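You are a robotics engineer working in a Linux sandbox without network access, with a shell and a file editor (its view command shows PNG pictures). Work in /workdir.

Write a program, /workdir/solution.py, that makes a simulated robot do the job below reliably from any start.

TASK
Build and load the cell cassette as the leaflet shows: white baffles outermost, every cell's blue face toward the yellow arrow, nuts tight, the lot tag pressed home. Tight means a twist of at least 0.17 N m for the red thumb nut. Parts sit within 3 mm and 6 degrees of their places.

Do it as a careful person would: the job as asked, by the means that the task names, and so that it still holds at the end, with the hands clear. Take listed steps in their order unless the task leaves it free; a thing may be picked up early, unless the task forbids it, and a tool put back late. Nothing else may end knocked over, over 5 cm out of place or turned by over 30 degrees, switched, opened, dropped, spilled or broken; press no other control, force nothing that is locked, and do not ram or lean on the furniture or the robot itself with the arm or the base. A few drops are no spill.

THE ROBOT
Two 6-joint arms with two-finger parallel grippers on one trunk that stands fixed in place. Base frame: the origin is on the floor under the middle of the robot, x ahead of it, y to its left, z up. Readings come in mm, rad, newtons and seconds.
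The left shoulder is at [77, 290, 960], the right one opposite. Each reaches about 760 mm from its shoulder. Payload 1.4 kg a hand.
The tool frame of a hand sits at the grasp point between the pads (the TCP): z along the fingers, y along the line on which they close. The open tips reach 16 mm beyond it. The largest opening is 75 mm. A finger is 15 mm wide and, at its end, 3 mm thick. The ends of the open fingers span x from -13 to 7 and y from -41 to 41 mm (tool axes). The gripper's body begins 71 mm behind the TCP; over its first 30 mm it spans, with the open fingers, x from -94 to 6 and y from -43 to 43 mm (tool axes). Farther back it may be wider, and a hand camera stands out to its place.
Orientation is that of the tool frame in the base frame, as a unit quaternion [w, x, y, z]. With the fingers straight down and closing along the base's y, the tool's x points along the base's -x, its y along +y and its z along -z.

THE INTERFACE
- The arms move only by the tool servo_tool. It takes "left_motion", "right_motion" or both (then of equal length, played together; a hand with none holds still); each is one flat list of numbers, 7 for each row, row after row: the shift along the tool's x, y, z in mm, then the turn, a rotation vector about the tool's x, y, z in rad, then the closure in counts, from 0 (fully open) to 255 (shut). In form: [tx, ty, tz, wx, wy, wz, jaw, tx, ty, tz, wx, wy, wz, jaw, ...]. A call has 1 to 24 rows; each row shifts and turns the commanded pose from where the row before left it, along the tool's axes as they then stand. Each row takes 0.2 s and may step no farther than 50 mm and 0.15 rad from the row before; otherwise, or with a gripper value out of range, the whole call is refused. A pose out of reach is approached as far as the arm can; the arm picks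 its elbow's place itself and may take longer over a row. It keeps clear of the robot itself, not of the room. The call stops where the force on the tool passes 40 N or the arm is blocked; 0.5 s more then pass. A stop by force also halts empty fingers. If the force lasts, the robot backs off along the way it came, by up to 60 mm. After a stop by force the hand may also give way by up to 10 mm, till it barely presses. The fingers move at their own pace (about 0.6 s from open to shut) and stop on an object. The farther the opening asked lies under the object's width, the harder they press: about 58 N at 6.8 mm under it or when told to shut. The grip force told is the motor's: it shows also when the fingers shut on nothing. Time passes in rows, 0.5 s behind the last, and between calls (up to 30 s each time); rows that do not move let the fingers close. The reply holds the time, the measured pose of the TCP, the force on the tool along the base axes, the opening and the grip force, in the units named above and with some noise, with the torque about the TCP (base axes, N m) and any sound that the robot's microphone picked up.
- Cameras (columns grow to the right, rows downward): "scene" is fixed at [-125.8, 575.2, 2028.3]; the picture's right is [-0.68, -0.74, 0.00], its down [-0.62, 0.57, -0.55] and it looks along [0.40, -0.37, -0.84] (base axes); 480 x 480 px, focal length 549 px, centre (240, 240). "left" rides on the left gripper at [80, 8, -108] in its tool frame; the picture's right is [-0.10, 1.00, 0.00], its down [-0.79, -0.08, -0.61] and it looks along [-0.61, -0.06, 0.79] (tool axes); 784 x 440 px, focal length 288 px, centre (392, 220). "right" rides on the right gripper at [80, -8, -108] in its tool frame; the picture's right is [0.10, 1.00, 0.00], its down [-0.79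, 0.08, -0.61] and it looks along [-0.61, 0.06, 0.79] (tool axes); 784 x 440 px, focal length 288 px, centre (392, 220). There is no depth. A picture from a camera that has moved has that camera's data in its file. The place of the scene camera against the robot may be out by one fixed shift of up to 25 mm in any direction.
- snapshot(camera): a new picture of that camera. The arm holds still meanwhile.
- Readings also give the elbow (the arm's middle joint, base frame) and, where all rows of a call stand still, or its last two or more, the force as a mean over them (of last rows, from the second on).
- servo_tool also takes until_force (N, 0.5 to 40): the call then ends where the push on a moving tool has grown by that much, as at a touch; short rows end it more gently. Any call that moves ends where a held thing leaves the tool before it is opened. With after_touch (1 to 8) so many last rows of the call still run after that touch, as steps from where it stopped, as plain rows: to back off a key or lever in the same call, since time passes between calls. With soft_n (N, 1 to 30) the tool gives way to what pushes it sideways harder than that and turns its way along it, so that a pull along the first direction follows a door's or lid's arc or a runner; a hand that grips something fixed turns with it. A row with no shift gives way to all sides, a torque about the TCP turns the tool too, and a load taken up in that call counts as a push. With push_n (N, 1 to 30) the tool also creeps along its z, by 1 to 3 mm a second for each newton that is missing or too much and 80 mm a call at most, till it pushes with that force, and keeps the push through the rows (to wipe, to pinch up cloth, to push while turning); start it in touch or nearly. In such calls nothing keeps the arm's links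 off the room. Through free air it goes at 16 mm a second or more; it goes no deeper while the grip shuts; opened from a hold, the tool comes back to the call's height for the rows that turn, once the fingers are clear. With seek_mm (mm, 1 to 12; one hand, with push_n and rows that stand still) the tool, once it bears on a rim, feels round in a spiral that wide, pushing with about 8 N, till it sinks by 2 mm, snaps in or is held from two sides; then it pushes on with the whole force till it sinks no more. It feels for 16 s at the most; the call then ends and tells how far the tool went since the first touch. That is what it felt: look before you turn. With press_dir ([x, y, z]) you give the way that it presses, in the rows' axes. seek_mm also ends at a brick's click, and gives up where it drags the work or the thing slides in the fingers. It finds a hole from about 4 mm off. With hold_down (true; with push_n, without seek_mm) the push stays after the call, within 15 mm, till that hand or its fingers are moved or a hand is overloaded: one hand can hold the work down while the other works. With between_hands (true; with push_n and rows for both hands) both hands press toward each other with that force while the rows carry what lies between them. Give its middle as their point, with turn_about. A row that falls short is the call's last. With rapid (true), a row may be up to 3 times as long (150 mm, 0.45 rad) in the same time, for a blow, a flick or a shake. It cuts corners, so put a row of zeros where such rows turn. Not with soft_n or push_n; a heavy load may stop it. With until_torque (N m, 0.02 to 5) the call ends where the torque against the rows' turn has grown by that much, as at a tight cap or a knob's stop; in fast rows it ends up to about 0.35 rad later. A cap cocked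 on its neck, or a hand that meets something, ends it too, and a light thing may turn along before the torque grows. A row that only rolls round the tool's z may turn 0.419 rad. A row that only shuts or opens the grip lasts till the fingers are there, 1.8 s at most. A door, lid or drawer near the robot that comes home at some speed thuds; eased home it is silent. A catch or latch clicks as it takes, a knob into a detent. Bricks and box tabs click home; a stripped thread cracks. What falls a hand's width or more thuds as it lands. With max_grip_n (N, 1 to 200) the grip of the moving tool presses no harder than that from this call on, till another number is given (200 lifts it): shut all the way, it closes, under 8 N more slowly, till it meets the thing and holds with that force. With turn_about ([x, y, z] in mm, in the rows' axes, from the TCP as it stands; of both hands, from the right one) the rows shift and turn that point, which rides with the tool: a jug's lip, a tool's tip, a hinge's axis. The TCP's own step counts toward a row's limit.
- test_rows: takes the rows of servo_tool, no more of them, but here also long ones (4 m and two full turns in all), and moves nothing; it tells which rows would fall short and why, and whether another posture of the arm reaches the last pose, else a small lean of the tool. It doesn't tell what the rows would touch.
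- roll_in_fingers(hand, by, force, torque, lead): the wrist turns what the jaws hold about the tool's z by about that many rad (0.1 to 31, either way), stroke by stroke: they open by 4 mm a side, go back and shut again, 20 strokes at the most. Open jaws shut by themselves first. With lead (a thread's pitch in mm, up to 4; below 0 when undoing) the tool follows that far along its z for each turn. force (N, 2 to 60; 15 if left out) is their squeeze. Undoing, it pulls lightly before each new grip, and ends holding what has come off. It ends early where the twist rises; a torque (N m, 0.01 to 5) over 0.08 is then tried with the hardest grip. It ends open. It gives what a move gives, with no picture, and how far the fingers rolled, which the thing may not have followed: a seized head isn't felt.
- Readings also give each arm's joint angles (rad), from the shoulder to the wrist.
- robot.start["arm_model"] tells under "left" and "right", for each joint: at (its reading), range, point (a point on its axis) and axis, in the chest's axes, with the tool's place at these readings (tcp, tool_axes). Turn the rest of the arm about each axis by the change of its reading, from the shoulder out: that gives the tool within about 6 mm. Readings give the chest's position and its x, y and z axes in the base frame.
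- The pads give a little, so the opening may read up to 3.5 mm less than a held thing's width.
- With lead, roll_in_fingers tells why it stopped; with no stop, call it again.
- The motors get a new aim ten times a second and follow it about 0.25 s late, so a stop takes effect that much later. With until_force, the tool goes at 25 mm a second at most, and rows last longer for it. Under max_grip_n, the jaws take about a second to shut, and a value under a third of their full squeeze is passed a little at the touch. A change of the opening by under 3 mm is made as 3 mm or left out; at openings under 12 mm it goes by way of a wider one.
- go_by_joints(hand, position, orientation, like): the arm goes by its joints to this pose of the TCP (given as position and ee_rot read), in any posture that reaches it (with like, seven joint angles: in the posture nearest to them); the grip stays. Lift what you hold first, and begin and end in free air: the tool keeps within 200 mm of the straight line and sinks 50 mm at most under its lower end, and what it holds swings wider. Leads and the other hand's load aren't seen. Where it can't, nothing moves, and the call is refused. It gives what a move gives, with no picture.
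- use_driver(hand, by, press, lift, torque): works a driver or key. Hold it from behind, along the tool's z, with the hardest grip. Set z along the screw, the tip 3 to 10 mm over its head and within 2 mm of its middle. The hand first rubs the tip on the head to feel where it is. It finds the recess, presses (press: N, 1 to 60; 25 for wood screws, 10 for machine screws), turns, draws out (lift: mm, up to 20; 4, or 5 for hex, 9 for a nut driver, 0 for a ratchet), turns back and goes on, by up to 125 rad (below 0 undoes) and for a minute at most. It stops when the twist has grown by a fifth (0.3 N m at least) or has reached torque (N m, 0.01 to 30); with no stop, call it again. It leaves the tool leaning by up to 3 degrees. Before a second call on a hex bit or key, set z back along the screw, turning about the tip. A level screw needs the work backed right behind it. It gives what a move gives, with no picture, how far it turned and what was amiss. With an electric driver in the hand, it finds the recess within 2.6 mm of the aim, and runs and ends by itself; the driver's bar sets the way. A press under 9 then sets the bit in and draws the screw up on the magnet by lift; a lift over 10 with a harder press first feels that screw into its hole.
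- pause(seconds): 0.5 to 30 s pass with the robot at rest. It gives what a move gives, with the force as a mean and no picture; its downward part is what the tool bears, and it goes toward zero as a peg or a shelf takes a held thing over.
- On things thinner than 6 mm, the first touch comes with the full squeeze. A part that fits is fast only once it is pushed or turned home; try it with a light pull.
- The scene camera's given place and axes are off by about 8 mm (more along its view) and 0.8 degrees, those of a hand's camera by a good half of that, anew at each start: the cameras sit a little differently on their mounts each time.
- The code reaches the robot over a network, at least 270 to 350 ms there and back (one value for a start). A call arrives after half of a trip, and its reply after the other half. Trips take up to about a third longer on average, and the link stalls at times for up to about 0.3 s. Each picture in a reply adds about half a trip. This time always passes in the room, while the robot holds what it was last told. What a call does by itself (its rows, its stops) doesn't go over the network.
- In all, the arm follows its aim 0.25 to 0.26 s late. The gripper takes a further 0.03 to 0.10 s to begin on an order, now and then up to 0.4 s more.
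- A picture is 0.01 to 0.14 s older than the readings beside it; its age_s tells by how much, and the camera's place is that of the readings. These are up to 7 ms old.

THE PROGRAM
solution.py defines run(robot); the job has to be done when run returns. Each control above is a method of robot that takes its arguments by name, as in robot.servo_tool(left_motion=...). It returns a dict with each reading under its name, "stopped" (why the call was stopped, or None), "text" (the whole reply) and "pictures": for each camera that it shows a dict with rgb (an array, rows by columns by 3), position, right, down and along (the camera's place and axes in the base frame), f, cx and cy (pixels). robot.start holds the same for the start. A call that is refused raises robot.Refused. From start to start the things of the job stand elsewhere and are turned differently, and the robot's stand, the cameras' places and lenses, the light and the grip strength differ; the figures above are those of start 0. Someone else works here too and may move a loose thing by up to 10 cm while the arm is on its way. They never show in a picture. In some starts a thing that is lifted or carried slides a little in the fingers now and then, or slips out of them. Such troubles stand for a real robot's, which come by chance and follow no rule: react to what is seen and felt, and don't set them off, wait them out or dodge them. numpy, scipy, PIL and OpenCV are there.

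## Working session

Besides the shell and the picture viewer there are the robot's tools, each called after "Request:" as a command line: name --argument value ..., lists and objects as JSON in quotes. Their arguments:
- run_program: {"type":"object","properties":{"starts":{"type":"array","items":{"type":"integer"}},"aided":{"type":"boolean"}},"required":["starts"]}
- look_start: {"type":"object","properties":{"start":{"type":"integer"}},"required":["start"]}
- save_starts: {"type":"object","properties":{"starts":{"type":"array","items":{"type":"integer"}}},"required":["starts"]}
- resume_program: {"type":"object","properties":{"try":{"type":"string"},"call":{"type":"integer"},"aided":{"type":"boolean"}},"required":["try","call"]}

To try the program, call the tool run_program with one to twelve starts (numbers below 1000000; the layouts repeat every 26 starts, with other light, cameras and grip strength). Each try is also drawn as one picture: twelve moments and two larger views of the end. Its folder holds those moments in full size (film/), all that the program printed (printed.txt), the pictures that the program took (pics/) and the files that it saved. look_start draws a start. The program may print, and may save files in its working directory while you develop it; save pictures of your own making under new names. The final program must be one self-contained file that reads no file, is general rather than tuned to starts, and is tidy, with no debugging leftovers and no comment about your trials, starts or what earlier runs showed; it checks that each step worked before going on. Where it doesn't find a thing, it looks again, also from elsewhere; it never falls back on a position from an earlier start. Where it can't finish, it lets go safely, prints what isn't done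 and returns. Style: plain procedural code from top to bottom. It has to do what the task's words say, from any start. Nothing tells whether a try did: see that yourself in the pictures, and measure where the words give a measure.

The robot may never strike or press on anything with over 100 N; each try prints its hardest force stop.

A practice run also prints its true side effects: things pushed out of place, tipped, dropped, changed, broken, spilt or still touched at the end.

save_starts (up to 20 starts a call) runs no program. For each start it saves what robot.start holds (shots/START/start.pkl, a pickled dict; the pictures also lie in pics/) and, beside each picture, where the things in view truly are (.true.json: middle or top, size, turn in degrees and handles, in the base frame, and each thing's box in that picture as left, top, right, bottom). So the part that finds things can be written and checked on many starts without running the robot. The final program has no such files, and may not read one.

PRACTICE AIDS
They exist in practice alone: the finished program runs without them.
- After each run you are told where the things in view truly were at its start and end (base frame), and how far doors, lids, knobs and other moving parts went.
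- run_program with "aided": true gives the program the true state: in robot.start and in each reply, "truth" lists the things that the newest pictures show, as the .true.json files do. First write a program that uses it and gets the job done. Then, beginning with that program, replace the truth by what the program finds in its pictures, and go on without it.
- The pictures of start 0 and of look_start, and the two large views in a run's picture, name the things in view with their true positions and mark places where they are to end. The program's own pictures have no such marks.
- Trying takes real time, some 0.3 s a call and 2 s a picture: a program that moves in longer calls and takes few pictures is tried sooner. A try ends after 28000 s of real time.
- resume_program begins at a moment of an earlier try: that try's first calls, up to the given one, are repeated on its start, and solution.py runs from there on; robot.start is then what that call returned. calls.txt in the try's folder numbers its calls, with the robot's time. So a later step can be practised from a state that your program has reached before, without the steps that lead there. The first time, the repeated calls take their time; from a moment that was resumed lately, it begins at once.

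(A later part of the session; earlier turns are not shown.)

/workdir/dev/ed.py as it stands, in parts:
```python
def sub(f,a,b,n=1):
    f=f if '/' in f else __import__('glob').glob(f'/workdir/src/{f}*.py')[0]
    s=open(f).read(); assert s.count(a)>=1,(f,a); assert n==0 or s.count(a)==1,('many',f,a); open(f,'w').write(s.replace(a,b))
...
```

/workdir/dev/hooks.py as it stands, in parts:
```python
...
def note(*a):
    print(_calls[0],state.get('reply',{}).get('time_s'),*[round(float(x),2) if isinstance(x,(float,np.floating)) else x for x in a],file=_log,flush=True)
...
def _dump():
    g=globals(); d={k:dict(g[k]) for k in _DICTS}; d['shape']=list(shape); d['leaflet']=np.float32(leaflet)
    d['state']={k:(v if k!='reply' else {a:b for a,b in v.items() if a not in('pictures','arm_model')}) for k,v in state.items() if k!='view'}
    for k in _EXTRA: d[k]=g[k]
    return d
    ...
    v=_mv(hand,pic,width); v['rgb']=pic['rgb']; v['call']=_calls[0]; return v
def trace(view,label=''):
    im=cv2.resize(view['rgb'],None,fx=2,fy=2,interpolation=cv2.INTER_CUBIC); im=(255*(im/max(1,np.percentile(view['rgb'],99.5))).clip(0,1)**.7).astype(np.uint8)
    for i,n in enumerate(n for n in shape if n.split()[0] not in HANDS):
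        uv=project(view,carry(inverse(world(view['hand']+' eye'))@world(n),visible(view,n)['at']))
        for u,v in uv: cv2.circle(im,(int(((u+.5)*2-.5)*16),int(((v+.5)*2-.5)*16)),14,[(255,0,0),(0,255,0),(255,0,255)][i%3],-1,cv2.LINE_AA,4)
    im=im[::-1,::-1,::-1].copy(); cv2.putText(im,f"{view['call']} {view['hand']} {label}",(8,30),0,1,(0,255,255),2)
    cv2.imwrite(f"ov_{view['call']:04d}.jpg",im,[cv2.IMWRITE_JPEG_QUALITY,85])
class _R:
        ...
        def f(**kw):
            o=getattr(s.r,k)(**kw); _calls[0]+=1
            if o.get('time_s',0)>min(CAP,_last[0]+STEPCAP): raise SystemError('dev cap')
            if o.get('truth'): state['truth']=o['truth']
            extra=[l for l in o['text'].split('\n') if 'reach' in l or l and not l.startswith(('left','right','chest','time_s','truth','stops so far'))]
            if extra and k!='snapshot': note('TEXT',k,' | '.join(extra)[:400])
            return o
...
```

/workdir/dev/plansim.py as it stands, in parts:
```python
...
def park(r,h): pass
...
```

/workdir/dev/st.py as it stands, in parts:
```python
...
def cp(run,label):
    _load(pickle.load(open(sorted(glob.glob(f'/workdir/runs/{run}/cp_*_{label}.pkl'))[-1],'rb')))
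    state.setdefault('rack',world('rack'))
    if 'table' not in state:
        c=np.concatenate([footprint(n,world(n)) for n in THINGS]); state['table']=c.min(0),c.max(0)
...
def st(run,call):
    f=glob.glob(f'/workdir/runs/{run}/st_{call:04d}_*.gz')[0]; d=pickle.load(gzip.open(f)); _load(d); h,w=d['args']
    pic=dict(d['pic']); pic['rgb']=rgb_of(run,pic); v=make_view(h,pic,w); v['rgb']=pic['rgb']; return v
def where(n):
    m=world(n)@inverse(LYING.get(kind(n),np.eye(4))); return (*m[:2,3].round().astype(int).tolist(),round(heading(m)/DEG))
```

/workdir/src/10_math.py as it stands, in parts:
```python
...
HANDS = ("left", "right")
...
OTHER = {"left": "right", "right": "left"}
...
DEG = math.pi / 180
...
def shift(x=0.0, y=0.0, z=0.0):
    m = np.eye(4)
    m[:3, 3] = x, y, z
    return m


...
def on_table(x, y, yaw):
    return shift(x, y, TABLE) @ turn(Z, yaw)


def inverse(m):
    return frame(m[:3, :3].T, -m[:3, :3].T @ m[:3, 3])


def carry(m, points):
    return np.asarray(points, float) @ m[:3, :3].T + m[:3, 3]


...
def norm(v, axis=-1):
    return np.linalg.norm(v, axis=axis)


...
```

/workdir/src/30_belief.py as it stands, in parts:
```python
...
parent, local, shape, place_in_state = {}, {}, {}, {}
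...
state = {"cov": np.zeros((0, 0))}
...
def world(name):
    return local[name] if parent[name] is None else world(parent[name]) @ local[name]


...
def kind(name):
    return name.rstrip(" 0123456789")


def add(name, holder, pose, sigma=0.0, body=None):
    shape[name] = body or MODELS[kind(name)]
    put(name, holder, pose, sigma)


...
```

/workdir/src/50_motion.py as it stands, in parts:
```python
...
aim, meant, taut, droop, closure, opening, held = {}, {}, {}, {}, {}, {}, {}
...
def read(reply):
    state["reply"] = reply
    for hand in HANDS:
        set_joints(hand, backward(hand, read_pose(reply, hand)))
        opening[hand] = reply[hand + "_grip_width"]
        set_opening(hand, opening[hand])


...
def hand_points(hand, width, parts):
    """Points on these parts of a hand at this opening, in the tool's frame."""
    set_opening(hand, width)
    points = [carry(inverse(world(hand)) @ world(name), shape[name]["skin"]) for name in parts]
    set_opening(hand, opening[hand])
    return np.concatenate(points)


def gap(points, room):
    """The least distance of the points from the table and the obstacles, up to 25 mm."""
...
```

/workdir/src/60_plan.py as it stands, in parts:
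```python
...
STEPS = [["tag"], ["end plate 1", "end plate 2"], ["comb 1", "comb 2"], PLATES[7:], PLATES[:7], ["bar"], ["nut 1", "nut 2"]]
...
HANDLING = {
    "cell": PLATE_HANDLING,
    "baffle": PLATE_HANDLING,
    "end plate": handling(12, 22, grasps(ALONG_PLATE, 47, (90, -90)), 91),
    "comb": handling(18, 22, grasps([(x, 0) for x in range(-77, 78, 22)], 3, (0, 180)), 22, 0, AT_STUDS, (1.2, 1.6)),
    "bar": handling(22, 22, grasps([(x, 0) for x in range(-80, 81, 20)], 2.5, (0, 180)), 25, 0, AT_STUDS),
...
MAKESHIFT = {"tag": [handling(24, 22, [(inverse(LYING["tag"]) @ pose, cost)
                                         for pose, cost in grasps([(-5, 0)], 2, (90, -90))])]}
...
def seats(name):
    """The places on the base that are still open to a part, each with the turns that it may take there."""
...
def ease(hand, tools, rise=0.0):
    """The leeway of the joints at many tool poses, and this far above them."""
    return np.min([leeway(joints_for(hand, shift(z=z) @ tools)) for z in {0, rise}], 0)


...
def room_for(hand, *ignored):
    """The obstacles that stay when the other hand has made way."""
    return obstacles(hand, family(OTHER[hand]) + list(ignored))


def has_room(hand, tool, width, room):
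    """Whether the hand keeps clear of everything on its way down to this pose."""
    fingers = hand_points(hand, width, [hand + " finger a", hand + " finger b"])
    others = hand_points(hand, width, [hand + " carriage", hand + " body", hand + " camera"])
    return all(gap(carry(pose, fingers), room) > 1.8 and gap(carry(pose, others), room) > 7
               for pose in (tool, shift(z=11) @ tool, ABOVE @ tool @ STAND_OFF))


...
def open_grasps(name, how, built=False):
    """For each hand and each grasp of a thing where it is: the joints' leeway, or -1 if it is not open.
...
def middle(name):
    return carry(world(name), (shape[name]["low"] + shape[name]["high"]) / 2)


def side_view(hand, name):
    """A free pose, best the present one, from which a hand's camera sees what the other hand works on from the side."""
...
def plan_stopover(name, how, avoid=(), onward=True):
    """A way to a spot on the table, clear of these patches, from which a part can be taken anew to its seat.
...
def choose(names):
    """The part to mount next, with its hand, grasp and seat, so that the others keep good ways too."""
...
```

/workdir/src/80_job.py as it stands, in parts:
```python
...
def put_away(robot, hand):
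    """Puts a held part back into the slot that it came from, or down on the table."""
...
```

```bash
cd /workdir && cat src/75_arrange.py src/80_job.py; cat build.py lg.sh
```

```text
# ---------------------------------------------------------------- making room and bringing things into reach

HANDLES = {
    "base": handling(10, 22, grasps(itertools.product((-77, -33, -11, 11, 33, 77), (-40, 40)), 12, (0, 180))),
    "rack": handling(10, 22, grasps(itertools.product((-77, -33, 11, 55), (-45.5, 45.5)), 13, (0, 180))
                     + grasps(itertools.product((-103, -101.5), (-45.5, 45.5)), 11, (0,), (45, 48, 51))),
    "end plate": handling(12, 22, grasps(ALONG_PLATE, 50, (90, -90))),
}


def stop_over(robot, name, avoid=(), onward=True):
    """Moves a small part to a better spot on the table, if there is a way. Returns whether there was."""
    for how in [HANDLING[kind(name)]] + MAKESHIFT.get(kind(name), []):
        way = plan_stopover(name, how, avoid, onward)
        if way:
            note("STOPOVER", name, way[0], way[2][:2, 3])
            pick(robot, way[0], name, way[1], how)
            set_down(robot, way[0], way[2])
            return True
    return False


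def prospect(name, poses):
    """For many poses of the base or the rack: how scarce the grasps would be for all the work that is left."""
    def placed(part):
        return (poses @ inverse(world(name)) if root(part) == name else np.eye(4)[None]) @ world(part)

    total = np.zeros(len(poses))
    for step in STEPS:
        parts = [part for part in step if part not in done]
        if parts:
            how, places = HANDLING[kind(parts[0])], seats(parts[0])
            places = places[:, :1] if kind(parts[0]) == "nut" else places
            goals = placed("base")[:, None, None, None] @ places[:, :, None] @ how["grasps"]
            weights, share = np.exp(-how["costs"] / 2) / np.exp(-how["costs"] / 2).sum(), 0.002
            for hand in HANDS:
                ends = (ease(hand, goals, how["entry"] + 6) > 0.05).any(2)
                starts = [ease(hand, placed(part)[:, None] @ how["grasps"], how["lift"]) > 0.05 for part in parts]
                starts = np.stack(np.broadcast_arrays(*starts), 1) | (parts[0] in SMALL)
                share = share + (starts * weights) @ np.swapaxes(ends, 1, 2)
            total = total - np.log(share).mean((1, 2)) - np.log(share.max(2).min(1))
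    return total


def courses(name, count, centre, scatter):
    """Random straight ways of a thing to places round the pose centre that only small parts obstruct.

    Returns the poses along each way and, for each small part, which ways it obstructs.
    """
    now = np.r_[world(name)[:2, 3], heading(world(name))]
    steps = np.r_[centre[:2, 3] - now[:2], wrap(heading(centre) - now[2])] \
        + rng.normal(size=(20 * count, 3)) * scatter * rng.uniform(0.2, 1, (20 * count, 1))
    ways = level_poses(*np.moveaxis(now + steps[:, None] * np.linspace(0, 1, 7)[:, None], -1, 0))
    patches, blocked = footprint(name, ways), {}
    free = on_safe_table(patches[:, -1], 10)
    for other in lying_about(name):
        gaps = apart(patches, footprint(other, world(other)))
        hit = gaps.min(1) < min(12, gaps[0, 0] - 0.5)
        if other in SMALL:
            blocked[other] = hit | (gaps[:, -1] < min(26, gaps[0, 0] - 0.5))
        else:
            free &= ~hit
    keep = np.flatnonzero(free)[:count]
    return ways[keep], {other: hit[keep] for other, hit in blocked.items()}


def handled_courses(name, ways, blocked, costs):
    """The ways, cheapest first, for which a hand has a handle: cost, way, parts to set aside, handle, hand, grasp."""
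    handles = [name] + [part for part in mounted if kind(part) == "end plate" and name == "base"]
    starts = {part: open_grasps(part, HANDLES[kind(part)]) for part in handles}
    costs = costs + sum(blocked.values())
    for k in np.argsort(costs)[:60]:
        blockers = [other for other in blocked if blocked[other][k]]
        options = [(*way[:3], part) for part in handles for way in [plan(
            part, HANDLES[kind(part)], starts[part], ways[k, -1:] @ inverse(world(name)) @ world(part), 22, name)] if way]
        if options and all(graspable(other) for other in blockers):
            _, hand, hold, part = min(options, key=lambda option: option[0])
            yield costs[k], ways[k], blockers, part, hand, hold


def workable(todo):
    """Whether one of these parts can be mounted or fastened as things stand, if need be by way of a stopover."""
    if todo[0] in mounted:
        return bool(plan_press() if todo[0] == "tag" else best_stroke(world(todo[0]))[0])
    return bool(choose(todo)) or any(name in SMALL and plan_stopover(name, HANDLING[kind(name)]) for name in todo)


def plan_drag(todo):
    """The shift of the base or the rack that helps the work most, if possible one that frees these parts."""
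    best = -0.3, None
    for name in ["base"] + ["rack"] * (parent[todo[0]] == "rack"):
        pose = world(name)
        ways, blocked = courses(name, 250, shift(-30) @ pose, (60, 70, 0.9 if name == "base" else 0.35))
        if len(ways):
            far = np.array([stride(pose, goal) for goal in ways[:, -1]])
            costs = prospect(name, ways[:, -1]) - prospect(name, pose[None]) + far / (150 if name == "base" else 40)
            for course in itertools.islice(handled_courses(name, ways, blocked, costs), 8):
                with supposing(name, course[1][-1], course[2]):
                    frees = workable(todo)
                note("course", name, course[0], course[1][-1, :2, 3], heading(course[1][-1]) / DEG, course[2:5], frees)
                if course[0] - 6 * frees < best[0]:
                    best = course[0] - 6 * frees, course[1:]
                if frees:
                    break
    return best[1]


def drag(robot, way, blockers, handle, hand, hold):
    """Slides the base or the rack along a way, leading the soft joints by the force and torque that it takes."""
    name, how = root(handle), HANDLES[kind(handle)]
    for other in blockers:
        if not stop_over(robot, other, list(footprint(name, way, 14)), False):
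            raise LookupError("no place for " + other)
    park(robot, OTHER[hand])
    grip(robot, hand, handle, hold, how)
    rider, pull, limit = inverse(world(name)) @ world(hand), np.zeros(3), np.array([15, 15, 1200])
    steps = between(world(name), way[-1], int(stride(world(name), way[-1]) / 10) + 1)
    for k, pose in enumerate(steps + steps[-1:] * 5):
        tool = pose @ rider
        follow(robot, hand, [joints_for(hand, tool) + wind_up(hand, (*pull[:2], 0), (0, 0, pull[2]))], 12)
        miss = np.r_[(tool - world(hand))[:2, 3], heading(tool @ inverse(world(hand)))]
        note("drag", name, miss * (1, 1, 57), pull, offset(hand, tool)[2:5] * (1, 57, 57))
        if norm(miss[:2]) > 45 or (k >= len(steps) - 1 and norm(miss * (1, 1, 150)) < 4):
            break
        pull = (pull + miss * (0.18, 0.18, 4000)).clip(-limit, limit)
    bear(robot, hand)
    pose = world(hand) @ inverse(rider)
    put(name, None, on_table(*pose[:2, 3], heading(pose)))
    loosen_on_table(name, 5, 3)
    set_jaws(robot, hand, how["jaws"])
    back_off(robot, hand)
    if not (look(robot, hand, name)[name] or inspect(robot, name)):
        astray.add(name)
    note("DRAGGED", name, offset(name, way[-1]) * (1, 1, 1, 57, 57, 57), offset(name, pose) * (1, 1, 1, 57, 57, 57))


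def return_rack(robot):
    """Slides the rack back to where it stood, if it had to be moved far."""
    for _ in range(3):
        miss = offset("rack", state["rack"])
        if norm(miss[:2]) < 35 and abs(miss[5]) < 20 * DEG:
            return
        ways, blocked = courses("rack", 200, state["rack"], (15, 15, 0.15))
        costs = np.array([stride(goal, state["rack"]) / 20 for goal in ways[:, -1]])
        for course in itertools.islice(handled_courses("rack", ways, blocked, costs), 1):
            drag(robot, *course[1:])


def fetch_early(robot):
    """Moves small parts that the finished cassette would cut off to where they can be taken later."""
    for name in SMALL:
        if parent[name] is None and not graspable(name, built=True):
            stop_over(robot, name, onward=False)


def make_way(robot, todo):
    """Does one thing toward making a part of this step workable."""
    loose = [name for name in todo if parent[name] is None]
    if any(stop_over(robot, name) for name in loose):
        return
    for name, other in itertools.product(loose, SMALL):
        if parent[other] is None and other != name and not graspable(name):
            with supposing(name, world(name), [other]):
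                frees = graspable(name)
            if frees and stop_over(robot, other, [footprint(name, world(name), 40)], False):
                return
    course = plan_drag(todo)
    if course is None:
        raise RuntimeError("no way to mount " + todo[0])
    drag(robot, *course)


# ---------------------------------------------------------------- the job

def put_away(robot, hand):
    """Puts a held part back into the slot that it came from, or down on the table."""
    name = held[hand]
    if name in home and ease(hand, world(home[name][0]) @ home[name][1] @ inverse(local[name]), 45) > 0:
        holder, pose = home[name]
        travel(robot, hand, shift(z=45) @ world(holder) @ pose @ inverse(local[name]))
        for z in (30, 26):
            check_hold(robot, hand, holder)
            arrive(robot, hand, shift(z=z) @ world(holder) @ pose @ inverse(local[name]), 0.8, 3)
        lower(robot, hand, name, inverse(world("base")) @ world(holder) @ pose)
        release(robot, hand, holder, pose)
    else:
        way = plan_stopover(name, HANDLING[kind(name)], onward=False)
        set_down(robot, hand, way[2] if way else on_table(*world(name)[:2, 3], heading(world(name))))


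def transfer(robot, name, hand, hold, seat):
    """Takes a part to its seat, and counts it as mounted once it is seen there."""
    note("TRANSFER", name, hand, seat[:3, 3], (world(name) @ hold)[:3, 2])
    if hand not in held:
        pick(robot, hand, name, hold, HANDLING[kind(name)])
    if not insert(robot, hand, name, seat):
        put_away(robot, hand)
    elif release(robot, hand, "base", shift(z=max(0, height(name, seat))) @ seat):
        if not in_seat(name, seat):
            look_from_side(robot, hand, name)
        if in_seat(name, seat):
            mounted[name] = seat
            if not HANDLING[kind(name)]["depth"]:
                put(name, "base", seat @ shift(*misses(name, seat).mean(0)[:2]), spread((0.4, 0.4, 0.15), 0.3))


def fasten(robot, name):
    """Presses the tag home or tightens a nut. Returns whether the part is finished."""
    if name == "tag":
        return press_home(robot)
    return kind(name) != "nut" or tighten(robot, name, *best_stroke(world(name)))


def seek(robot, name):
    """Looks for a thing that has gone, first round its last place and then all over the table."""
    inspect(robot, name, 130, 2)
    for hand, lookout in itertools.product(sorted(HANDS, key=lambda h: -SIDE[h] * world(name)[1, 3]), LOOKOUTS):
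        if name in astray:
            travel(robot, hand, near_lookout(hand, lookout, 1))
            look(robot, hand)


def recover(robot):
    """After a mishap: gives up what has slipped out, opens hands that carry nothing, and lifts the low ones."""
    for hand in HANDS:
        if hand in held and is_empty(hand):
            name = held.pop(hand)
            put(name, None, on_table(*world(name)[:2, 3], 0) @ LYING.get(kind(name), np.eye(4)))
            astray.add(name)
        if world(hand)[2, 3] < TABLE + (190 if hand in held else 110):
            if hand not in held and closure[hand] == counts(0):
                set_jaws(robot, hand, opening[hand] + 14)
            rise = max([z for z in range(10, 101, 10) if ease(hand, shift(z=z) @ world(hand)) > 0], default=10)
            slide(robot, hand, shift(z=rise) @ world(hand))


def advance(robot, todo):
    """Does the next piece of work on the parts that a step of the leaflet still needs."""
    lost = astray & {"base", *map(root, todo)}
    seated = [name for name in todo if name in mounted]
    if lost:
        seek(robot, lost.pop())
    elif seated and not held:
        if kind(seated[0]) in ("tag", "nut") and not workable(seated):
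            make_way(robot, seated)
        elif fasten(robot, seated[0]):
            done.add(seated[0])
    else:
        if todo == ["tag"] and not held:
            examine(robot, "tag")
        way = choose(list(held.values()) or todo)
        if way:
            transfer(robot, *way)
        elif held:
            put_away(robot, next(iter(held)))
        else:
            make_way(robot, todo)


def work(robot):
    wake(robot)
    survey(robot)
    checkpoint("survey")
    for step in STEPS:
        if step == STEPS[1]:
            fetch_early(robot)
        if step == ["bar"]:
            return_rack(robot)
        for _ in range(3 * len(step) + 5):
            todo = [name for name in step if name not in done]
            if not todo:
                break
            try:
                advance(robot, todo)
            except LookupError as trouble:
                print("Trying again:", trouble)
                note("TROUBLE", trouble)
                recover(robot)
            checkpoint(todo[0])
        if not done.issuperset(step):
            raise RuntimeError("too many attempts")


def run(robot):
    try:
        work(robot)
    except (RuntimeError, LookupError) as trouble:
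        print("Giving up:", trouble)
    for hand in list(held):
        put_away(robot, hand)
    for hand in HANDS:
        park(robot, hand)
    missing = [name for step in STEPS for name in step if name not in done]
    print("Not done: " + ", ".join(missing) if missing else "The cassette is built and loaded.")
"""build.py [exp.py] [state file to embed for resume_program]"""
import glob,sys,gzip,base64,pickle
src=''.join(open(f).read() for f in sorted(glob.glob('src/*.py')))
src+=open('dev/hooks.py').read()
for a in sys.argv[1:]:
    if a.endswith('.py'): src+='\n'+open(a).read()
    else:
        raw=(gzip.open if a.endswith('.gz') else open)(a,'rb').read(); n=int(a.split('/')[-1].split('_')[1])
        src+=f'\nimport base64,zlib\n_load(pickle.loads(zlib.decompress(base64.b64decode({base64.b64encode(__import__("zlib").compress(raw))!r})))); _calls[0]={n}\n'
        src+='wake=survey=lambda robot: None\n'
src+='''
_run=run
def run(robot):
    import traceback
    try: _run(_R(robot))
    except Exception: print(traceback.format_exc()[-900:]); note(traceback.format_exc())
'''
compile(src,'solution.py','exec'); open('solution.py','w').write(src)
#!/bin/bash
# lg.sh run [from] [to]: log without fit/find lines
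awk -v a=${2:-0} -v b=${3:-99999} '$1>=a && $1<=b' runs/$1/log.txt | grep -v -e ' fit ' -e ' find ' | sed -E 's/ +/ /g; s/\[ /[/g; s/np.int64//g' | cut -c1-${W:-150}
```

```bash
cd /workdir && cat dev/st.py dev/ed.py dev/plansim.py; wc -l dev/*.py; ls runs/026_start0 | head -40; cat crop.py
```

```text
import glob,pickle,gzip,sys,time,os,json
_src=''.join(open(f).read() for f in sorted(glob.glob('/workdir/src/*.py')))
exec(compile(_src,'src','exec'))
_h=open('/workdir/dev/hooks.py').read()
exec(_h[_h.index('_EXTRA'):_h.index('def checkpoint')]); exec(open('/workdir/dev/lib.py').read().split('\n',2)[2])
def cp(run,label):
    _load(pickle.load(open(sorted(glob.glob(f'/workdir/runs/{run}/cp_*_{label}.pkl'))[-1],'rb')))
    state.setdefault('rack',world('rack'))
    if 'table' not in state:
        c=np.concatenate([footprint(n,world(n)) for n in THINGS]); state['table']=c.min(0),c.max(0)
_J={}
def rgb_of(run,pic):
    if run not in _J: _J[run]=[(f,json.load(open(f))) for f in sorted(glob.glob(f'/workdir/runs/{run}/pics/*t.json'))]
    f=min(_J[run],key=lambda fj:norm(np.array(fj[1]['position'])-pic['position'])+100*norm(np.array(fj[1]['along'])-pic['along']))[0]
    return cv2.imread(f[:-4]+'png')[...,::-1].copy()
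def st(run,call):
    f=glob.glob(f'/workdir/runs/{run}/st_{call:04d}_*.gz')[0]; d=pickle.load(gzip.open(f)); _load(d); h,w=d['args']
    pic=dict(d['pic']); pic['rgb']=rgb_of(run,pic); v=make_view(h,pic,w); v['rgb']=pic['rgb']; return v
def where(n):
    m=world(n)@inverse(LYING.get(kind(n),np.eye(4))); return (*m[:2,3].round().astype(int).tolist(),round(heading(m)/DEG))
def sub(f,a,b,n=1):
    f=f if '/' in f else __import__('glob').glob(f'/workdir/src/{f}*.py')[0]
    s=open(f).read(); assert s.count(a)>=1,(f,a); assert n==0 or s.count(a)==1,('many',f,a); open(f,'w').write(s.replace(a,b))
def func(f,name,new):
    """replace a whole top-level function"""
    import re,glob
    f=glob.glob(f'/workdir/src/{f}*.py')[0]; s=open(f).read()
    m=re.search(r'^def '+name+r'\(.*?(?=\n\n\n|\n?\Z)',s,re.S|re.M); assert m,(f,name)
    s=s[:m.start()]+new.strip('\n')+s[m.end():] if new else s[:m.start()]+s[m.end()+3:]
    open(f,'w').write(s)
"""plansim.py run ... : runs the job logic with ideal skills from a survey checkpoint"""
exec(open('/workdir/dev/st.py').read())
out=[]
def wake(r): pass
def survey(r): pass
def examine(r,n): pass
def park(r,h): pass
def recover(r): pass
def pick(r,hand,name,hold,how): put(name,hand,inverse(hold)); held[hand]=name; out.append(f'aside {name} {where0[name]}' )
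def set_down(r,hand,spot): n=held.pop(hand); put(n,None,spot); out[-1]+=f'->{where(n)}'
def transfer(r,name,hand,hold,seat): put(name,'base',seat); mounted[name]=seat
def fasten(r,n): return True
def drag(robot,way,blockers,handle,hand,hold):
    name=root(handle)
    for other in blockers:
        if not stop_over(robot, other, list(footprint(name, way, 14)), False): out.append('NOPLACE '+other); raise LookupError("no place for " + other)
    a=where(name); put(name,None,way[-1]); out.append(f'DRAG {name} {a}->{where(name)} by {handle} {hand} [{len(done)}]')
def rake(robot,name,hand,*a):
    out.append(f'RAKE {name}'); raise RuntimeError('rake')
if __name__=='__main__':
  VERB=int(os.environ.get('V',0))
  for r in sys.argv[1:]:
    cp(r,'survey'); out.clear(); t=time.time(); where0={n:where(n) for n in THINGS}
    try: work(None); res='OK'
    except RuntimeError as e: res='FAIL '+str(e)
    print(r,res,round(time.time()-t),'s:',' | '.join(out),flush=True)
  106 dev/ba.py
  109 dev/ba2.py
   29 dev/bun.py
   57 dev/dims.py
   10 dev/ed.py
   37 dev/fing.py
   57 dev/hooks.py
   29 dev/lib.py
   21 dev/mock.py
   44 dev/par.py
   26 dev/plansim.py
   24 dev/replay.py
   10 dev/replay_survey.py
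   20 dev/st.py
  579 total
calls.txt
cp_0018_survey.pkl
cp_0043_tag.pkl
cp_0082_tag.pkl
cp_0096_tag.pkl
cp_0120_tag.pkl
cp_0163_endplate1.pkl
cp_0208_endplate2.pkl
cp_0242_comb1.pkl
cp_0277_comb1.pkl
cp_0288_baffle1.pkl
cp_0310_baffle1.pkl
cp_0358_baffle1.pkl
cp_0883_baffle1.pkl
cp_1249_baffle1.pkl
cp_1763_baffle1.pkl
cp_2277_baffle1.pkl
cp_2769_baffle1.pkl
cp_2770_baffle1.pkl
cp_2771_baffle1.pkl
cp_2772_baffle1.pkl
film
film.png
log.txt
ov_0018.jpg
ov_0020.jpg
ov_0022.jpg
ov_0026.jpg
ov_0031.jpg
ov_0034.jpg
ov_0043.jpg
ov_0045.jpg
ov_0047.jpg
ov_0051.jpg
ov_0056.jpg
ov_0059.jpg
ov_0063.jpg
ov_0067.jpg
ov_0070.jpg
ov_0077.jpg
"""crop.py half-width cx cy run:call ...  -> v/a.png (overlay coordinates, 1568x880); call a-b = all in the range; nearest call is used"""
import sys,glob,os
from PIL import Image
h,cx,cy=map(int,sys.argv[1:4]); fs=[]
for a in sys.argv[4:]:
    if ':' in a: r,a=a.split(':')
    have=sorted(int(f[-8:-4]) for f in glob.glob(f'runs/{r}/ov_*.jpg'))
    if '-' in a: lo,hi=map(int,a.split('-')); fs+=[(r,k) for k in have if lo<=k<=hi]
    else: fs.append((r,min(have,key=lambda k:abs(k-int(a)))))
c=min(int(os.environ.get('C',4)),len(fs)); w=int(os.environ.get('S',1600//max(c,2))); hh=min(h*3//4,440); t=w*hh//h
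W=Image.new('RGB',(c*w,t*((len(fs)+c-1)//c)))
from PIL import ImageDraw
for i,(r,a) in enumerate(fs):
    im=Image.open(f'runs/{r}/ov_{a:04d}.jpg').crop((cx-h,cy-hh,cx+h,cy+hh)).resize((w,t),Image.LANCZOS); ImageDraw.Draw(im).text((4,2),str(a),fill=(255,255,0))
    W.paste(im,((i%c)*w,(i//c)*t))
W.save('v/a.png'); print([a for r,a in fs])
```

```bash
cd /workdir && export OMP_NUM_THREADS=1 OPENBLAS_NUM_THREADS=1 && cat dev/mock.py dev/lib.py && W=170 ./lg.sh 026_start4 18 330 | grep -e TRANSFER -e hover -e CHECK
```

```text
import sys,os,pickle,glob
os.makedirs('/tmp/mock',exist_ok=True); os.chdir('/tmp/mock')
exec(compile(open('/workdir/solution.py').read(),'solution.py','exec'))
st=pickle.load(open('/workdir/shots/0/start.pkl','rb')); S=pickle.load(open('/workdir/runs/012_start0/log.pkl','rb'))
class M:
    start=st; Refused=KeyError; n=0
    P={h:read_pose(st,h) for h in HANDS}; w={h:75. for h in HANDS}
    def rep(s):
        o={'stopped':None,'text':'','time_s':0}
        for h in HANDS:
            q=Rotation.from_matrix(s.P[h][:3,:3]).as_quat(); o[h+'_position']=s.P[h][:3,3]; o[h+'_ee_rot']=q[[3,0,1,2]]; o[h+'_grip_width']=s.w[h]
        return o
    def servo_tool(s,**k):
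        for h in HANDS:
            R=np.array(k.get(h+'_motion',[])).reshape(-1,7); assert len(R)<=24
            for r in R: assert norm(r[:3])<=50 and norm(r[3:6])<=.15,r; s.P[h]=s.P[h]@twist(r[:6]); s.w[h]=75*(1-r[6]/255)
        return s.rep()
    def pause(s,**k): return s.rep()
    def snapshot(s,camera):
        s.n+=1; return {'text':'','pictures':{camera:S[(2,3,1,0)[s.n%4-1]+4*(camera=='right')]}}
run(M())
import pickle,sys,time,glob,json,os
for _f in sorted(glob.glob('/workdir/src/[1-4]*.py')): exec(compile(open(_f).read(),_f,'exec'))
np.set_printoptions(precision=2,suppress=True,linewidth=170)
def overlay(view,rgb,names,scale=2):
    im=cv2.resize(rgb,None,fx=scale,fy=scale,interpolation=cv2.INTER_CUBIC); im=(255*(im/max(1,np.percentile(rgb,99.5))).clip(0,1)**.7).astype(np.uint8)
    for i,n in enumerate(names):
        uv=project(view,carry(inverse(world(view['hand']+' eye'))@world(n),visible(view,n)['at']))
        for u,v in uv: cv2.circle(im,(int(((u+.5)*scale-.5)*16),int(((v+.5)*scale-.5)*16)),int(8*scale),[(255,0,0),(0,255,0),(255,0,255)][i%3],-1,cv2.LINE_AA,4)
    return im[::-1,::-1].copy()
def sheet(ims,out,cols=1):
    ims=list(ims)
    while len(ims)%cols: ims.append(ims[0]*0)
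    cv2.imwrite(out,np.vstack([np.hstack(ims[i:i+cols]) for i in range(0,len(ims),cols)])[...,::-1])
def reset(st):
    for d in(parent,local,shape,place_in_state,joints,seen_from,table_colour): d.clear()
    state['cov']=np.zeros((0,0)); leaflet.clear()
    for h in HANDS: arm_error[h]=np.zeros(15)
    import types; wake(types.SimpleNamespace(start=st))
def start(k): return pickle.load(open(f'/workdir/shots/{k%26}/start.pkl','rb'))
PAL=np.array([(70,70,70),(255,255,255),(0,200,150),(255,0,0),(255,255,0),(0,0,255),(150,200,230)],np.uint8)
def maskpic(v):
    im=np.zeros(v['image'].shape,np.uint8)
    for i in(0,6,1,5,2,3,4): im[v['maps'][8+i]==0]=PAL[i]
    return im[::-1,::-1]
VERB=0
def note(*a):
    if VERB: print(*[round(float(x),2) if isinstance(x,(float,np.floating)) else x for x in a])
def trace(*a): pass
def checkpoint(*a): pass
18 57.3 CHECKPOINT survey
43 120.9 CHECKPOINT tag
47 135.2 TRANSFER tag left [-141.3 -55.3 17.2] [0.49 -0.49 -0.72]
67 186.4 hover tag 0 [3.29 2.42 13.31]
71 195.3 hover tag 0 [0.01 -0.52 15.03]
86 219.7 CHECKPOINT tag
111 266.9 CHECKPOINT tag
135 319.3 TRANSFER end plate 1 left [-114. 0. 10.] [0.34 0.01 -0.94]
152 353.8 hover end plate 1 0 [0.17 -0.75 94.61]
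156 362.8 hover end plate 1 0 [0.47 0.58 95.09]
160 371.8 hover end plate 1 0 [-0.96 -0.51 94.71]
178 400.6 CHECKPOINT end plate 1
178 400.6 CHECKPOINT end plate 1
178 400.6 TRANSFER end plate 2 left [114. 0. 10.] [0.5 0.02 -0.87]
196 438.8 hover end plate 2 0 [-1. 0.26 95.06]
200 447.2 hover end plate 2 0 [0.91 -0.95 95.83]
204 455.6 hover end plate 2 0 [-1.4 -0.91 96.05]
221 482.6 CHECKPOINT end plate 2
221 482.6 CHECKPOINT end plate 2
221 482.6 TRANSFER comb 1 left [0. -66.5 54. ] [0.18 0. -0.98]
239 523.6 hover comb 1 0 [-1.08 1.14 25.15 -1.09 3.08 24.61]
243 532.0 hover comb 1 0 [-0.39 1.1 26.15 -0.39 0.83 26.87]
255 548.9 CHECKPOINT comb 1
255 548.9 CHECKPOINT comb 1
277 590.6 CHECKPOINT comb 2
277 590.6 TRANSFER comb 2 left [0. 66.5 54. ] [-0.34 0.06 -0.94]
295 630.2 hover comb 2 0 [0.19 2.51 22.37 0.19 1.96 23.05]
298 636.4 hover comb 2 0 [0.23 -0.18 25.55 0.23 -0.71 25.02]
310 653.6 CHECKPOINT comb 2
310 653.6 CHECKPOINT comb 2
310 653.6 TRANSFER baffle 1 right [88. 0. 10.] [0.16 0.47 -0.87]
328 700.6 hover baffle 1 0 [0.71 2.08 59.4 0.55 2.08 58.41]
```

```bash
cd /workdir && export OMP_NUM_THREADS=1 OPENBLAS_NUM_THREADS=1 && cat > /tmp/t1.py <<'E'
exec(open('/workdir/dev/st.py').read())
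import re
for run in ('026_start4','026_start7','026_start0'):
    L=[l.split() for l in open(f'runs/{run}/log.txt') if ' hover ' in l]
    seen=set()
    for l in L:
        c=int(l[0]); nm=' '.join(l[3:6]).split('[')[0]
        if nm in seen: continue
        seen.add(nm)
        fs=sorted(glob.glob(f'runs/{run}/st_*.gz')); f=min(fs,key=lambda f:abs(int(f.split('_')[-2])-c)); k=int(f.split('_')[-2])
        v=st(run,k); hand=v['hand']; name=held.get(hand)
        if not name: continue
        t=time.time(); p=side_view(OTHER[hand],name); dt=time.time()-t
        if p is None: print(run,k,name,hand,'NONE',round(dt,1)); continue
        eye=(p@local[OTHER[hand]+' eye'])[:3,3]; s=middle(name)-eye
        own=middle(name)-world(hand+' eye')[:3,3]
        print(run,k,name,hand,'mid',middle(name).round(),'tool',p[:3,3].round(),'dist',round(norm(s)),'angle',round(math.degrees(math.acos(s@own/norm(s)/norm(own)))),'facing',round(abs(s@world(hand)[:3,1])/norm(s),2),round(dt,1))
E
python /tmp/t1.py
```

```text
026_start4 67 tag left mid [444. 264. 772.] tool [543.  -9. 860.] dist 424 angle 58 facing 0.64 0.1
026_start4 152 end plate 1 left mid [498. 230. 878.] tool [423.  23. 860.] dist 324 angle 89 facing 0.99 0.1
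026_start4 196 end plate 2 left mid [484.   1. 878.] tool [ 409. -206.  860.] dist 324 angle 90 facing 0.99 0.1
026_start4 239 comb 1 left mid [426. 121. 827.] tool [271. -35. 905.] dist 351 angle 107 facing 0.8 0.1
026_start4 295 comb 2 left mid [556. 111. 824.] tool [351. -94. 860.] dist 409 angle 59 facing 0.77 0.0
026_start4 328 baffle 1 right mid [488.  27. 843.] tool [563. 234. 860.] dist 337 angle 96 facing 1.0 0.1
026_start4 402 baffle 1 right mid [488.  26. 846.] tool [563. 233. 860.] dist 337 angle 96 facing 1.0 0.1
026_start4 443 baffle 1 right mid [485.  26. 845.] tool [560. 233. 860.] dist 337 angle 95 facing 1.0 0.1
026_start4 479 baffle 1 right mid [486.  26. 845.] tool [561. 233. 860.] dist 337 angle 95 facing 1.0 0.1
026_start4 517 baffle 1 right mid [486.  27. 846.] tool [561. 234. 860.] dist 337 angle 95 facing 1.0 0.1
026_start4 550 baffle 1 right mid [485.  27. 848.] tool [560. 234. 860.] dist 336 angle 96 facing 1.0 0.1
026_start4 581 baffle 1 right mid [486.  27. 846.] tool [562. 234. 860.] dist 337 angle 96 facing 1.0 0.1
026_start4 655 baffle 1 right mid [489.  26. 841.] tool [564. 232. 860.] dist 337 angle 96 facing 1.0 0.1
026_start4 666 baffle 1 right mid [484.  30. 845.] tool [559. 237. 860.] dist 337 angle 97 facing 1.0 0.1
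026_start4 699 baffle 1 right mid [489.  28. 846.] tool [564. 235. 860.] dist 336 angle 97 facing 1.0 0.1
026_start4 736 baffle 1 right mid [489.  28. 846.] tool [564. 235. 860.] dist 337 angle 97 facing 1.0 0.1
026_start4 1694 baffle 2 right mid [421. 176. 845.] tool [330. 460. 972.] dist 411 angle 63 facing 0.75 0.1
026_start7 67 tag left mid [370. 222. 774.] tool [214.  66. 860.] dist 353 angle 71 facing 0.83 0.0
026_start7 93 tag left mid [370. 223. 775.] tool [214.  67. 860.] dist 352 angle 72 facing 0.83 0.0
026_start7 100 tag left mid [369. 225. 775.] tool [214.  69. 860.] dist 352 angle 72 facing 0.82 0.0
026_start7 116 tag left mid [369. 222. 776.] tool [214.  67. 860.] dist 352 angle 72 facing 0.83 0.0
026_start7 124 tag left mid [369. 222. 775.] tool [213.  67. 860.] dist 352 angle 72 facing 0.83 0.0
026_start7 136 tag left mid [368. 224. 775.] tool [213.  69. 860.] dist 352 angle 72 facing 0.83 0.0
026_start7 152 tag left mid [370. 224. 776.] tool [215.  69. 860.] dist 352 angle 72 facing 0.83 0.0
026_start7 176 tag left mid [371. 222. 775.] tool [215.  67. 860.] dist 352 angle 71 facing 0.82 0.0
026_start7 191 tag left mid [370. 226. 776.] tool [214.  71. 860.] dist 352 angle 72 facing 0.82 0.0
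026_start7 205 tag left mid [370. 223. 776.] tool [215.  67. 860.] dist 352 angle 72 facing 0.82 0.0
026_start7 221 tag left mid [369. 225. 776.] tool [213.  70. 860.] dist 352 angle 71 facing 0.82 0.0
026_start7 334 end plate 2 left mid [428. 201. 877.] tool [353.  -6. 860.] dist 317 angle 82 facing 0.98 0.1
026_start7 379 end plate 1 left mid [454. -25. 879.] tool [ 529. -232.  905.] dist 336 angle 91 facing 1.0 0.1
026_start7 415 comb 1 left mid [374.  81. 828.] tool [219. -74. 905.] dist 345 angle 97 facing 0.87 0.0
026_start7 445 comb 2 left mid [507.  95. 826.] tool [352. -61. 860.] dist 337 angle 79 facing 0.89 0.0
026_start7 476 baffle 1 right mid [449.   0. 843.] tool [524. 207. 860.] dist 343 angle 100 facing 0.97 0.1
026_start7 578 baffle 2 right mid [450.   0. 846.] tool [374. 207. 860.] dist 330 angle 89 facing 0.98 0.1
026_start7 594 baffle 2 right mid [449.  -1. 844.] tool [374. 205. 860.] dist 331 angle 88 facing 0.97 0.1
026_start7 752 baffle 2 left mid [448.  -1. 844.] tool [ 373. -207.  860.] dist 322 angle 79 facing 0.96 0.1
026_start7 793 baffle 2 left mid [450.  -2. 844.] tool [ 375. -209.  860.] dist 322 angle 79 facing 0.96 0.1
026_start7 826 baffle 2 left mid [452.  -1. 845.] tool [ 376. -208.  860.] dist 322 angle 78 facing 0.96 0.1
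026_start7 858 baffle 2 left mid [450.  -1. 844.] tool [ 375. -208.  860.] dist 322 angle 78 facing 0.96 0.1
026_start7 897 baffle 2 left mid [450.  -1. 845.] tool [ 374. -208.  860.] dist 322 angle 79 facing 0.96 0.1
026_start7 977 baffle 2 left mid [453.  -2. 844.] tool [ 378. -208.  860.] dist 322 angle 78 facing 0.96 0.1
026_start7 985 baffle 2 left mid [447.  -3. 845.] tool [ 372. -210.  860.] dist 322 angle 79 facing 0.96 0.1
026_start7 1018 baffle 2 left mid [450.  -2. 845.] tool [ 375. -209.  860.] dist 322 angle 79 facing 0.96 0.1
026_start7 1051 baffle 2 left mid [452.  -2. 844.] tool [ 376. -209.  860.] dist 322 angle 78 facing 0.96 0.1
026_start0 63 tag left mid [445. 203. 773.] tool [520.  -4. 860.] dist 343 angle 63 facing 0.65 0.0
026_start0 137 end plate 1 left mid [499. 169. 878.] tool [423. -37. 860.] dist 326 angle 95 facing 1.0 0.1
026_start0 181 end plate 2 left mid [474. -58. 879.] tool [ 474. -278.  860.] dist 330 angle 87 facing 0.99 0.1
026_start0 226 comb 2 left mid [420.  63. 828.] tool [ 215. -142.  860.] dist 397 angle 104 facing 0.74 0.1
026_start0 261 comb 1 left mid [555.  48. 829.] tool [ 400. -107.  860.] dist 332 angle 122 facing 0.79 0.0
026_start0 330 baffle 1 right mid [477. -30. 848.] tool [553. 177. 860.] dist 337 angle 89 facing 1.0 0.1
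026_start0 445 baffle 1 left mid [494. 143. 845.] tool [419. -64. 860.] dist 327 angle 91 facing 1.0 0.1
026_start0 482 baffle 1 left mid [492. 142. 844.] tool [417. -65. 860.] dist 327 angle 91 facing 1.0 0.1
026_start0 516 baffle 1 left mid [495. 142. 844.] tool [419. -65. 860.] dist 327 angle 91 facing 1.0 0.1
026_start0 553 baffle 1 left mid [496. 142. 844.] tool [421. -65. 860.] dist 327 angle 91 facing 1.0 0.1
026_start0 594 baffle 1 left mid [492. 141. 844.] tool [417. -65. 860.] dist 327 angle 91 facing 1.0 0.1
026_start0 629 baffle 1 left mid [493. 141. 844.] tool [418. -66. 860.] dist 327 angle 91 facing 1.0 0.1
026_start0 701 baffle 1 left mid [497. 141. 844.] tool [421. -66. 860.] dist 327 angle 91 facing 1.0 0.1
026_start0 738 baffle 1 left mid [492. 141. 844.] tool [417. -65. 860.] dist 327 angle 92 facing 1.0 0.1
026_start0 772 baffle 1 left mid [496. 141. 844.] tool [420. -66. 860.] dist 327 angle 92 facing 1.0 0.1
026_start0 808 baffle 1 left mid [493. 142. 845.] tool [418. -65. 860.] dist 327 angle 92 facing 1.0 0.1
```

```bash
cd /workdir && ls shots/0 shots/0/pics; python -c "
import json;d=json.load(open('shots/0/pics/000_scene.true.json'))
print(type(d)); L=d if isinstance(d,list) else d.get('things',d)
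for t in L: print(t)
" | cut -c1-260
```

```text
shots/0:
pics
start.pkl

shots/0/pics:
000_left.json
000_left.png
000_left.true.json
000_right.json
000_right.png
000_right.true.json
000_scene.json
000_scene.png
000_scene.true.json
<class 'dict'>
{'name': 'cassette base', 'centre': [483.0, 70.0, 790.0], 'size': [286.0, 168.0, 101.0], 'yaw': -96.0, 'tilt': 0, 'foot_top_z': [740.0, 841.0], 'box': [167, 225, 244, 302]}
{'name': 'end plate', 'centre': [465.0, 427.0, 781.0], 'size': [12.0, 168.0, 66.0], 'yaw': -92.0, 'tilt': 0, 'foot_top_z': [748.0, 814.0], 'box': [98, 303, 147, 366]}
{'name': 'side comb', 'centre': [423.0, 285.0, 747.0], 'size': [248.0, 18.0, 14.0], 'yaw': 8.0, 'tilt': 0, 'foot_top_z': [740.0, 754.0], 'box': [145, 284, 221, 345]}
{'name': 'end plate', 'centre': [463.0, 373.0, 781.0], 'size': [12.0, 168.0, 66.0], 'yaw': -92.0, 'tilt': 0, 'foot_top_z': [748.0, 814.0], 'box': [117, 290, 165, 352]}
{'name': 'side comb', 'centre': [532.0, 502.0, 747.0], 'size': [248.0, 18.0, 14.0], 'yaw': -168.0, 'tilt': 0, 'foot_top_z': [740.0, 754.0], 'box': [45, 313, 123, 372]}
{'name': 'baffle plate', 'centre': [587.0, -232.0, 780.0], 'size': [128.0, 4.0, 64.0], 'yaw': -89.0, 'tilt': 0, 'foot_top_z': [748.0, 812.0], 'box': [265, 143, 296, 181]}
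{'name': 'half-cut solar cell', 'centre': [433.0, -236.0, 780.0], 'size': [128.0, 4.0, 64.0], 'yaw': -89.0, 'tilt': 0, 'foot_top_z': [748.0, 812.0], 'box': [304, 172, 337, 212]}
{'name': 'half-cut solar cell', 'centre': [455.0, -235.0, 780.0], 'size': [128.0, 4.0, 64.0], 'yaw': -89.0, 'tilt': 0, 'foot_top_z': [748.0, 812.0], 'box': [298, 168, 331, 207]}
{'name': 'half-cut solar cell', 'centre': [477.0, -235.0, 780.0], 'size': [128.0, 4.0, 64.0], 'yaw': -89.0, 'tilt': 0, 'foot_top_z': [748.0, 812.0], 'box': [292, 164, 325, 203]}
{'name': 'half-cut solar cell', 'centre': [499.0, -234.0, 780.0], 'size': [128.0, 4.0, 64.0], 'yaw': -89.0, 'tilt': 0, 'foot_top_z': [748.0, 812.0], 'box': [287, 159, 319, 198]}
{'name': 'half-cut solar cell', 'centre': [521.0, -234.0, 780.0], 'size': [128.0, 4.0, 64.0], 'yaw': -89.0, 'tilt': 0, 'foot_top_z': [748.0, 812.0], 'box': [281, 155, 313, 194]}
{'name': 'half-cut solar cell', 'centre': [543.0, -233.0, 780.0], 'size': [128.0, 4.0, 64.0], 'yaw': -89.0, 'tilt': 0, 'foot_top_z': [748.0, 812.0], 'box': [276, 152, 308, 190]}
{'name': 'half-cut solar cell', 'centre': [565.0, -233.0, 780.0], 'size': [128.0, 4.0, 64.0], 'yaw': -89.0, 'tilt': 0, 'foot_top_z': [748.0, 812.0], 'box': [270, 147, 302, 185]}
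{'name': 'baffle plate', 'centre': [609.0, -232.0, 780.0], 'size': [128.0, 4.0, 64.0], 'yaw': -89.0, 'tilt': 0, 'foot_top_z': [748.0, 812.0], 'box': [260, 139, 291, 175]}
{'name': 'locking bar', 'centre': [285.0, -7.0, 745.0], 'size': [256.0, 22.0, 10.0], 'yaw': -87.0, 'tilt': 0, 'foot_top_z': [740.0, 750.0], 'box': [306, 247, 336, 281]}
{'name': 'red thumb nut', 'centre': [323.0, -318.0, 747.0], 'size': [25.0, 25.0, 14.0], 'yaw': -87.0, 'tilt': 0, 'foot_top_z': [740.0, 754.0], 'box': [363, 201, 372, 210]}
```

```bash
cd /workdir && export OMP_NUM_THREADS=1 OPENBLAS_NUM_THREADS=1 && python - <<'E'
exec(open('dev/ed.py').read())
sub('dev/hooks.py','''def trace(view,label=''):
''','''_TN={'cell':'solar','baffle':'baffle','end plate':'end plate','comb':'comb','bar':'bar','nut':'nut','tag':'tag'}
def _truth():
    T=state.get('truth') or []
    if isinstance(T,dict): T=T.get('things') or sum([v if isinstance(v,list) else [] for v in T.values()],[])
    b=[t for t in T if t['name']=='cassette base']
    if b: state['tb']=b[0]
    if 'tb' not in state or 'base' not in shape: return
    b=state['tb']; B=on_table(*b['centre'][:2],b['yaw']*DEG)@shift(13)
    for n in shape:
        if kind(n) in _TN and (parent[n] in HANDS or parent[n]=='base' and n not in done):
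            me=carry(inverse(world('base')),middle(n)); c=[(carry(inverse(B),t['centre']),t) for t in T if _TN[kind(n)] in t['name']]
            if c:
                p,t=min(c,key=lambda c:norm(c[0]-me))
                if norm(p[:2])<200 and norm(p-me)<40: note('   TRUE',n,p.round(1),'err',(me-p).round(1),'tilt',t.get('tilt'))
def trace(view,label=''):
    try: _truth()
    except Exception as e: note('truth?',repr(e))
''')
sub('dev/hooks.py',"if k!='view'}","if k not in('view','truth')}")
sub('80','''    for hand in list(held):
        put_away(robot, hand)
    for hand in HANDS:
        park(robot, hand)
''','''    for hand in HANDS:
        with contextlib.suppress(LookupError):
            if hand in held:
                put_away(robot, hand)
            park(robot, hand)
''')
E
cat > exp/two.py <<'E'
STEPS[4]=STEPS[4][:2]; CAP=2000
E
python build.py exp/two.py && python dev/plansim.py 015_start4
```

```text
015_start4 FAIL no way to mount tag 32 s: aside bar (364, 135, 89)->(345, 418, -89) | DRAG base (491, 113, -94)->(433, 81, -86) by base left [0] | DRAG base (433, 81, -86)->(402, 85, -93) by base left [0]
```

```bash
cd /workdir && export OMP_NUM_THREADS=1 OPENBLAS_NUM_THREADS=1 && cat > /tmp/t2.py <<'E'
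exec(open('/workdir/dev/st.py').read())
for run in ('015_start4','026_start4','026_start0','026_start6','026_start7'):
    cp(run,'survey'); how=HANDLING['tag']
    st_=open_grasps('tag',how)
    print(run,where('tag'),where('base'),{h:np.round(s,2)[s>0] for h,s in st_.items()})
    places=seats('tag')[0]; goals=world('base')@shift(z=how['depth'])@places
    for h in HANDS:
        e=ease(h,goals[:,None]@how['grasps'],how['entry']+6-how['depth'])
        room=room_for(h,'tag')
        ok=[(i,j) for i,j in np.argwhere(e>0.02)]
        good=[(i,j) for i,j in ok if has_room(h,goals[i]@how['grasps'][j],how['jaws'],room)]
        print('  ',h,len(ok),len(good),sorted({int(j) for i,j in good}))
    print('  ',choose(['tag']) is not None, plan_stopover('tag',how) is not None)
E
python /tmp/t2.py
```

```text
015_start4 (537, 540, -116) (491, 113, -94) {'left': array([], dtype=float64), 'right': array([], dtype=float64)}
   left 61 28 [0, 1, 15, 16, 17]
   right 22 8 [0, 1]
   False False
026_start4 (533, 544, -116) (491, 117, -93) {'left': array([], dtype=float64), 'right': array([], dtype=float64)}
   left 61 28 [0, 1, 15, 16, 17]
   right 22 8 [0, 1]
   False False
026_start0 (577, 265, -105) (485, 56, -96) {'left': array([0.19, 0.04, 0.2 , 0.41, 0.5 , 0.48]), 'right': array([], dtype=float64)}
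   left 68 24 [0, 1, 15, 16, 17]
   right 29 12 [0, 1]
   False True
026_start6 (253, 387, -92) (420, -43, -108) {'left': array([0.06, 0.03, 0.53, 0.57, 0.47, 0.24, 0.09, 0.04, 0.05, 0.06, 0.07]), 'right': array([], dtype=float64)}
   left 62 42 [0, 1, 15, 16, 17]
   right 41 16 [0, 1, 16, 17]
   True True
026_start7 (280, 371, 150) (440, 88, -84) {'left': array([0.62, 0.34]), 'right': array([], dtype=float64)}
   left 64 31 [0, 1, 15, 16, 17]
   right 29 12 [0, 1]
   False True
```

```bash
cd /workdir && export OMP_NUM_THREADS=1 OPENBLAS_NUM_THREADS=1 && cat > /tmp/t2.py <<'E'
exec(open('/workdir/dev/st.py').read())
for run in ('015_start4','026_start4'):
    cp(run,'survey'); print(where('block'),where('tag'), world('tag')[:3,3])
    for how in (HANDLING['tag'],MAKESHIFT['tag'][0]):
        tools=world('tag')@how['grasps']
        print(np.round(ease('left',tools,22),2)); room=room_for('left')
        f=hand_points('left',how['jaws'],['left finger a','left finger b'])
        print([round(gap(carry(t,f),room),1) for t in tools])
E
python /tmp/t2.py; W=170 ./lg.sh 026_start4 18 47
```

```text
(392, 422, -1) (537, 540, -116) [539.7  546.48 748.29]
[-0.42 -0.41 -0.39 -0.44 -2.42 -5.21 -6.94 -7.52 -8.09 -9.07 -8.55 -5.4  -2.06  0.55  0.93  0.81  0.78  0.74]
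[np.float64(0.0), np.float64(0.0), np.float64(0.0), np.float64(0.0), np.float64(2.3), np.float64(2.3), np.float64(2.3), np.float64(2.3), np.float64(2.3), np.float64(2.3), np.float64(2.3), np.float64(2.3), np.float64(2.3), np.float64(0.0), np.float64(0.0), np.float64(0.0), np.float64(0.0), np.float64(0.0)]
[-6.7  -5.18 -3.7  -2.27 -0.93  0.37  0.66  0.82  0.75  0.67 -0.22 -0.23 -0.26 -0.3  -0.93 -2.29 -3.77 -5.03 -6.16 -6.97]
[np.float64(0.0), np.float64(0.0), np.float64(0.0), np.float64(0.0), np.float64(1.8), np.float64(1.8), np.float64(1.8), np.float64(1.8), np.float64(1.8), np.float64(1.8), np.float64(1.8), np.float64(1.8), np.float64(1.8), np.float64(1.8), np.float64(1.8), np.float64(1.7), np.float64(0.0), np.float64(0.0), np.float64(0.0), np.float64(0.0)]
(389, 425, -90) (533, 544, -116) [536.21 550.68 748.3 ]
[-0.43 -0.42 -0.4  -0.45 -2.48 -5.29 -7.03 -7.61 -8.19 -9.17 -8.65 -5.49 -2.11  0.55  0.93  0.82  0.78  0.75]
[np.float64(0.0), np.float64(0.0), np.float64(0.0), np.float64(0.0), np.float64(2.3), np.float64(2.3), np.float64(2.3), np.float64(2.3), np.float64(2.3), np.float64(2.3), np.float64(2.3), np.float64(2.3), np.float64(2.3), np.float64(0.0), np.float64(0.0), np.float64(0.0), np.float64(0.0), np.float64(0.0)]
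[-6.66 -5.16 -3.69 -2.28 -0.96  0.36  0.65  0.82  0.75  0.67 -0.2  -0.22 -0.25 -0.29 -0.99 -2.33 -3.8  -5.05 -6.17 -6.98]
[np.float64(0.0), np.float64(0.0), np.float64(0.0), np.float64(0.0), np.float64(1.8), np.float64(1.8), np.float64(1.8), np.float64(1.8), np.float64(1.8), np.float64(1.8), np.float64(1.8), np.float64(1.8), np.float64(1.8), np.float64(1.8), np.float64(1.8), np.float64(1.5), np.float64(0.0), np.float64(0.0), np.float64(0.0), np.float64(0.0)]
18 57.3 blue [0.99 0.92 0.94 0.96 0.82 0.8 0.7 0. 0. 0. 0. 0. 0. 0. 0. 0. 0. 0. ]
18 57.3 CHECKPOINT survey
20 73.7 SOUGHT tag True
20 73.7 STOPOVER tag left [341.75 -71.56]
24 84.3 arrive left [2.14 -0.7 1.13 6.23 9.21 -5.5 ]
25 86.8 arrive left [-2.63 0.84 -4.12 -5.02 -0.3 3.48]
28 91.8 at grasp tag [-1.24 2.34 -3.83 -0.07 -0.16 -0.09]
29 93.3 shut 22.8
31 95.3 in hand [0.11 0.37 2.42 -0.59 -0.11 0.66]
35 109.4 arrive left [-0.93 1.82 -3.34 7.33 -4.45 -3.86]
36 111.8 arrive left [0.16 0.37 1.27 4.72 3.13 -2.63]
43 120.9 CHECKPOINT tag
47 135.2 SOUGHT tag True
47 135.2 TRANSFER tag left [-141.3 -55.3 17.2] [0.49 -0.49 -0.72]
```

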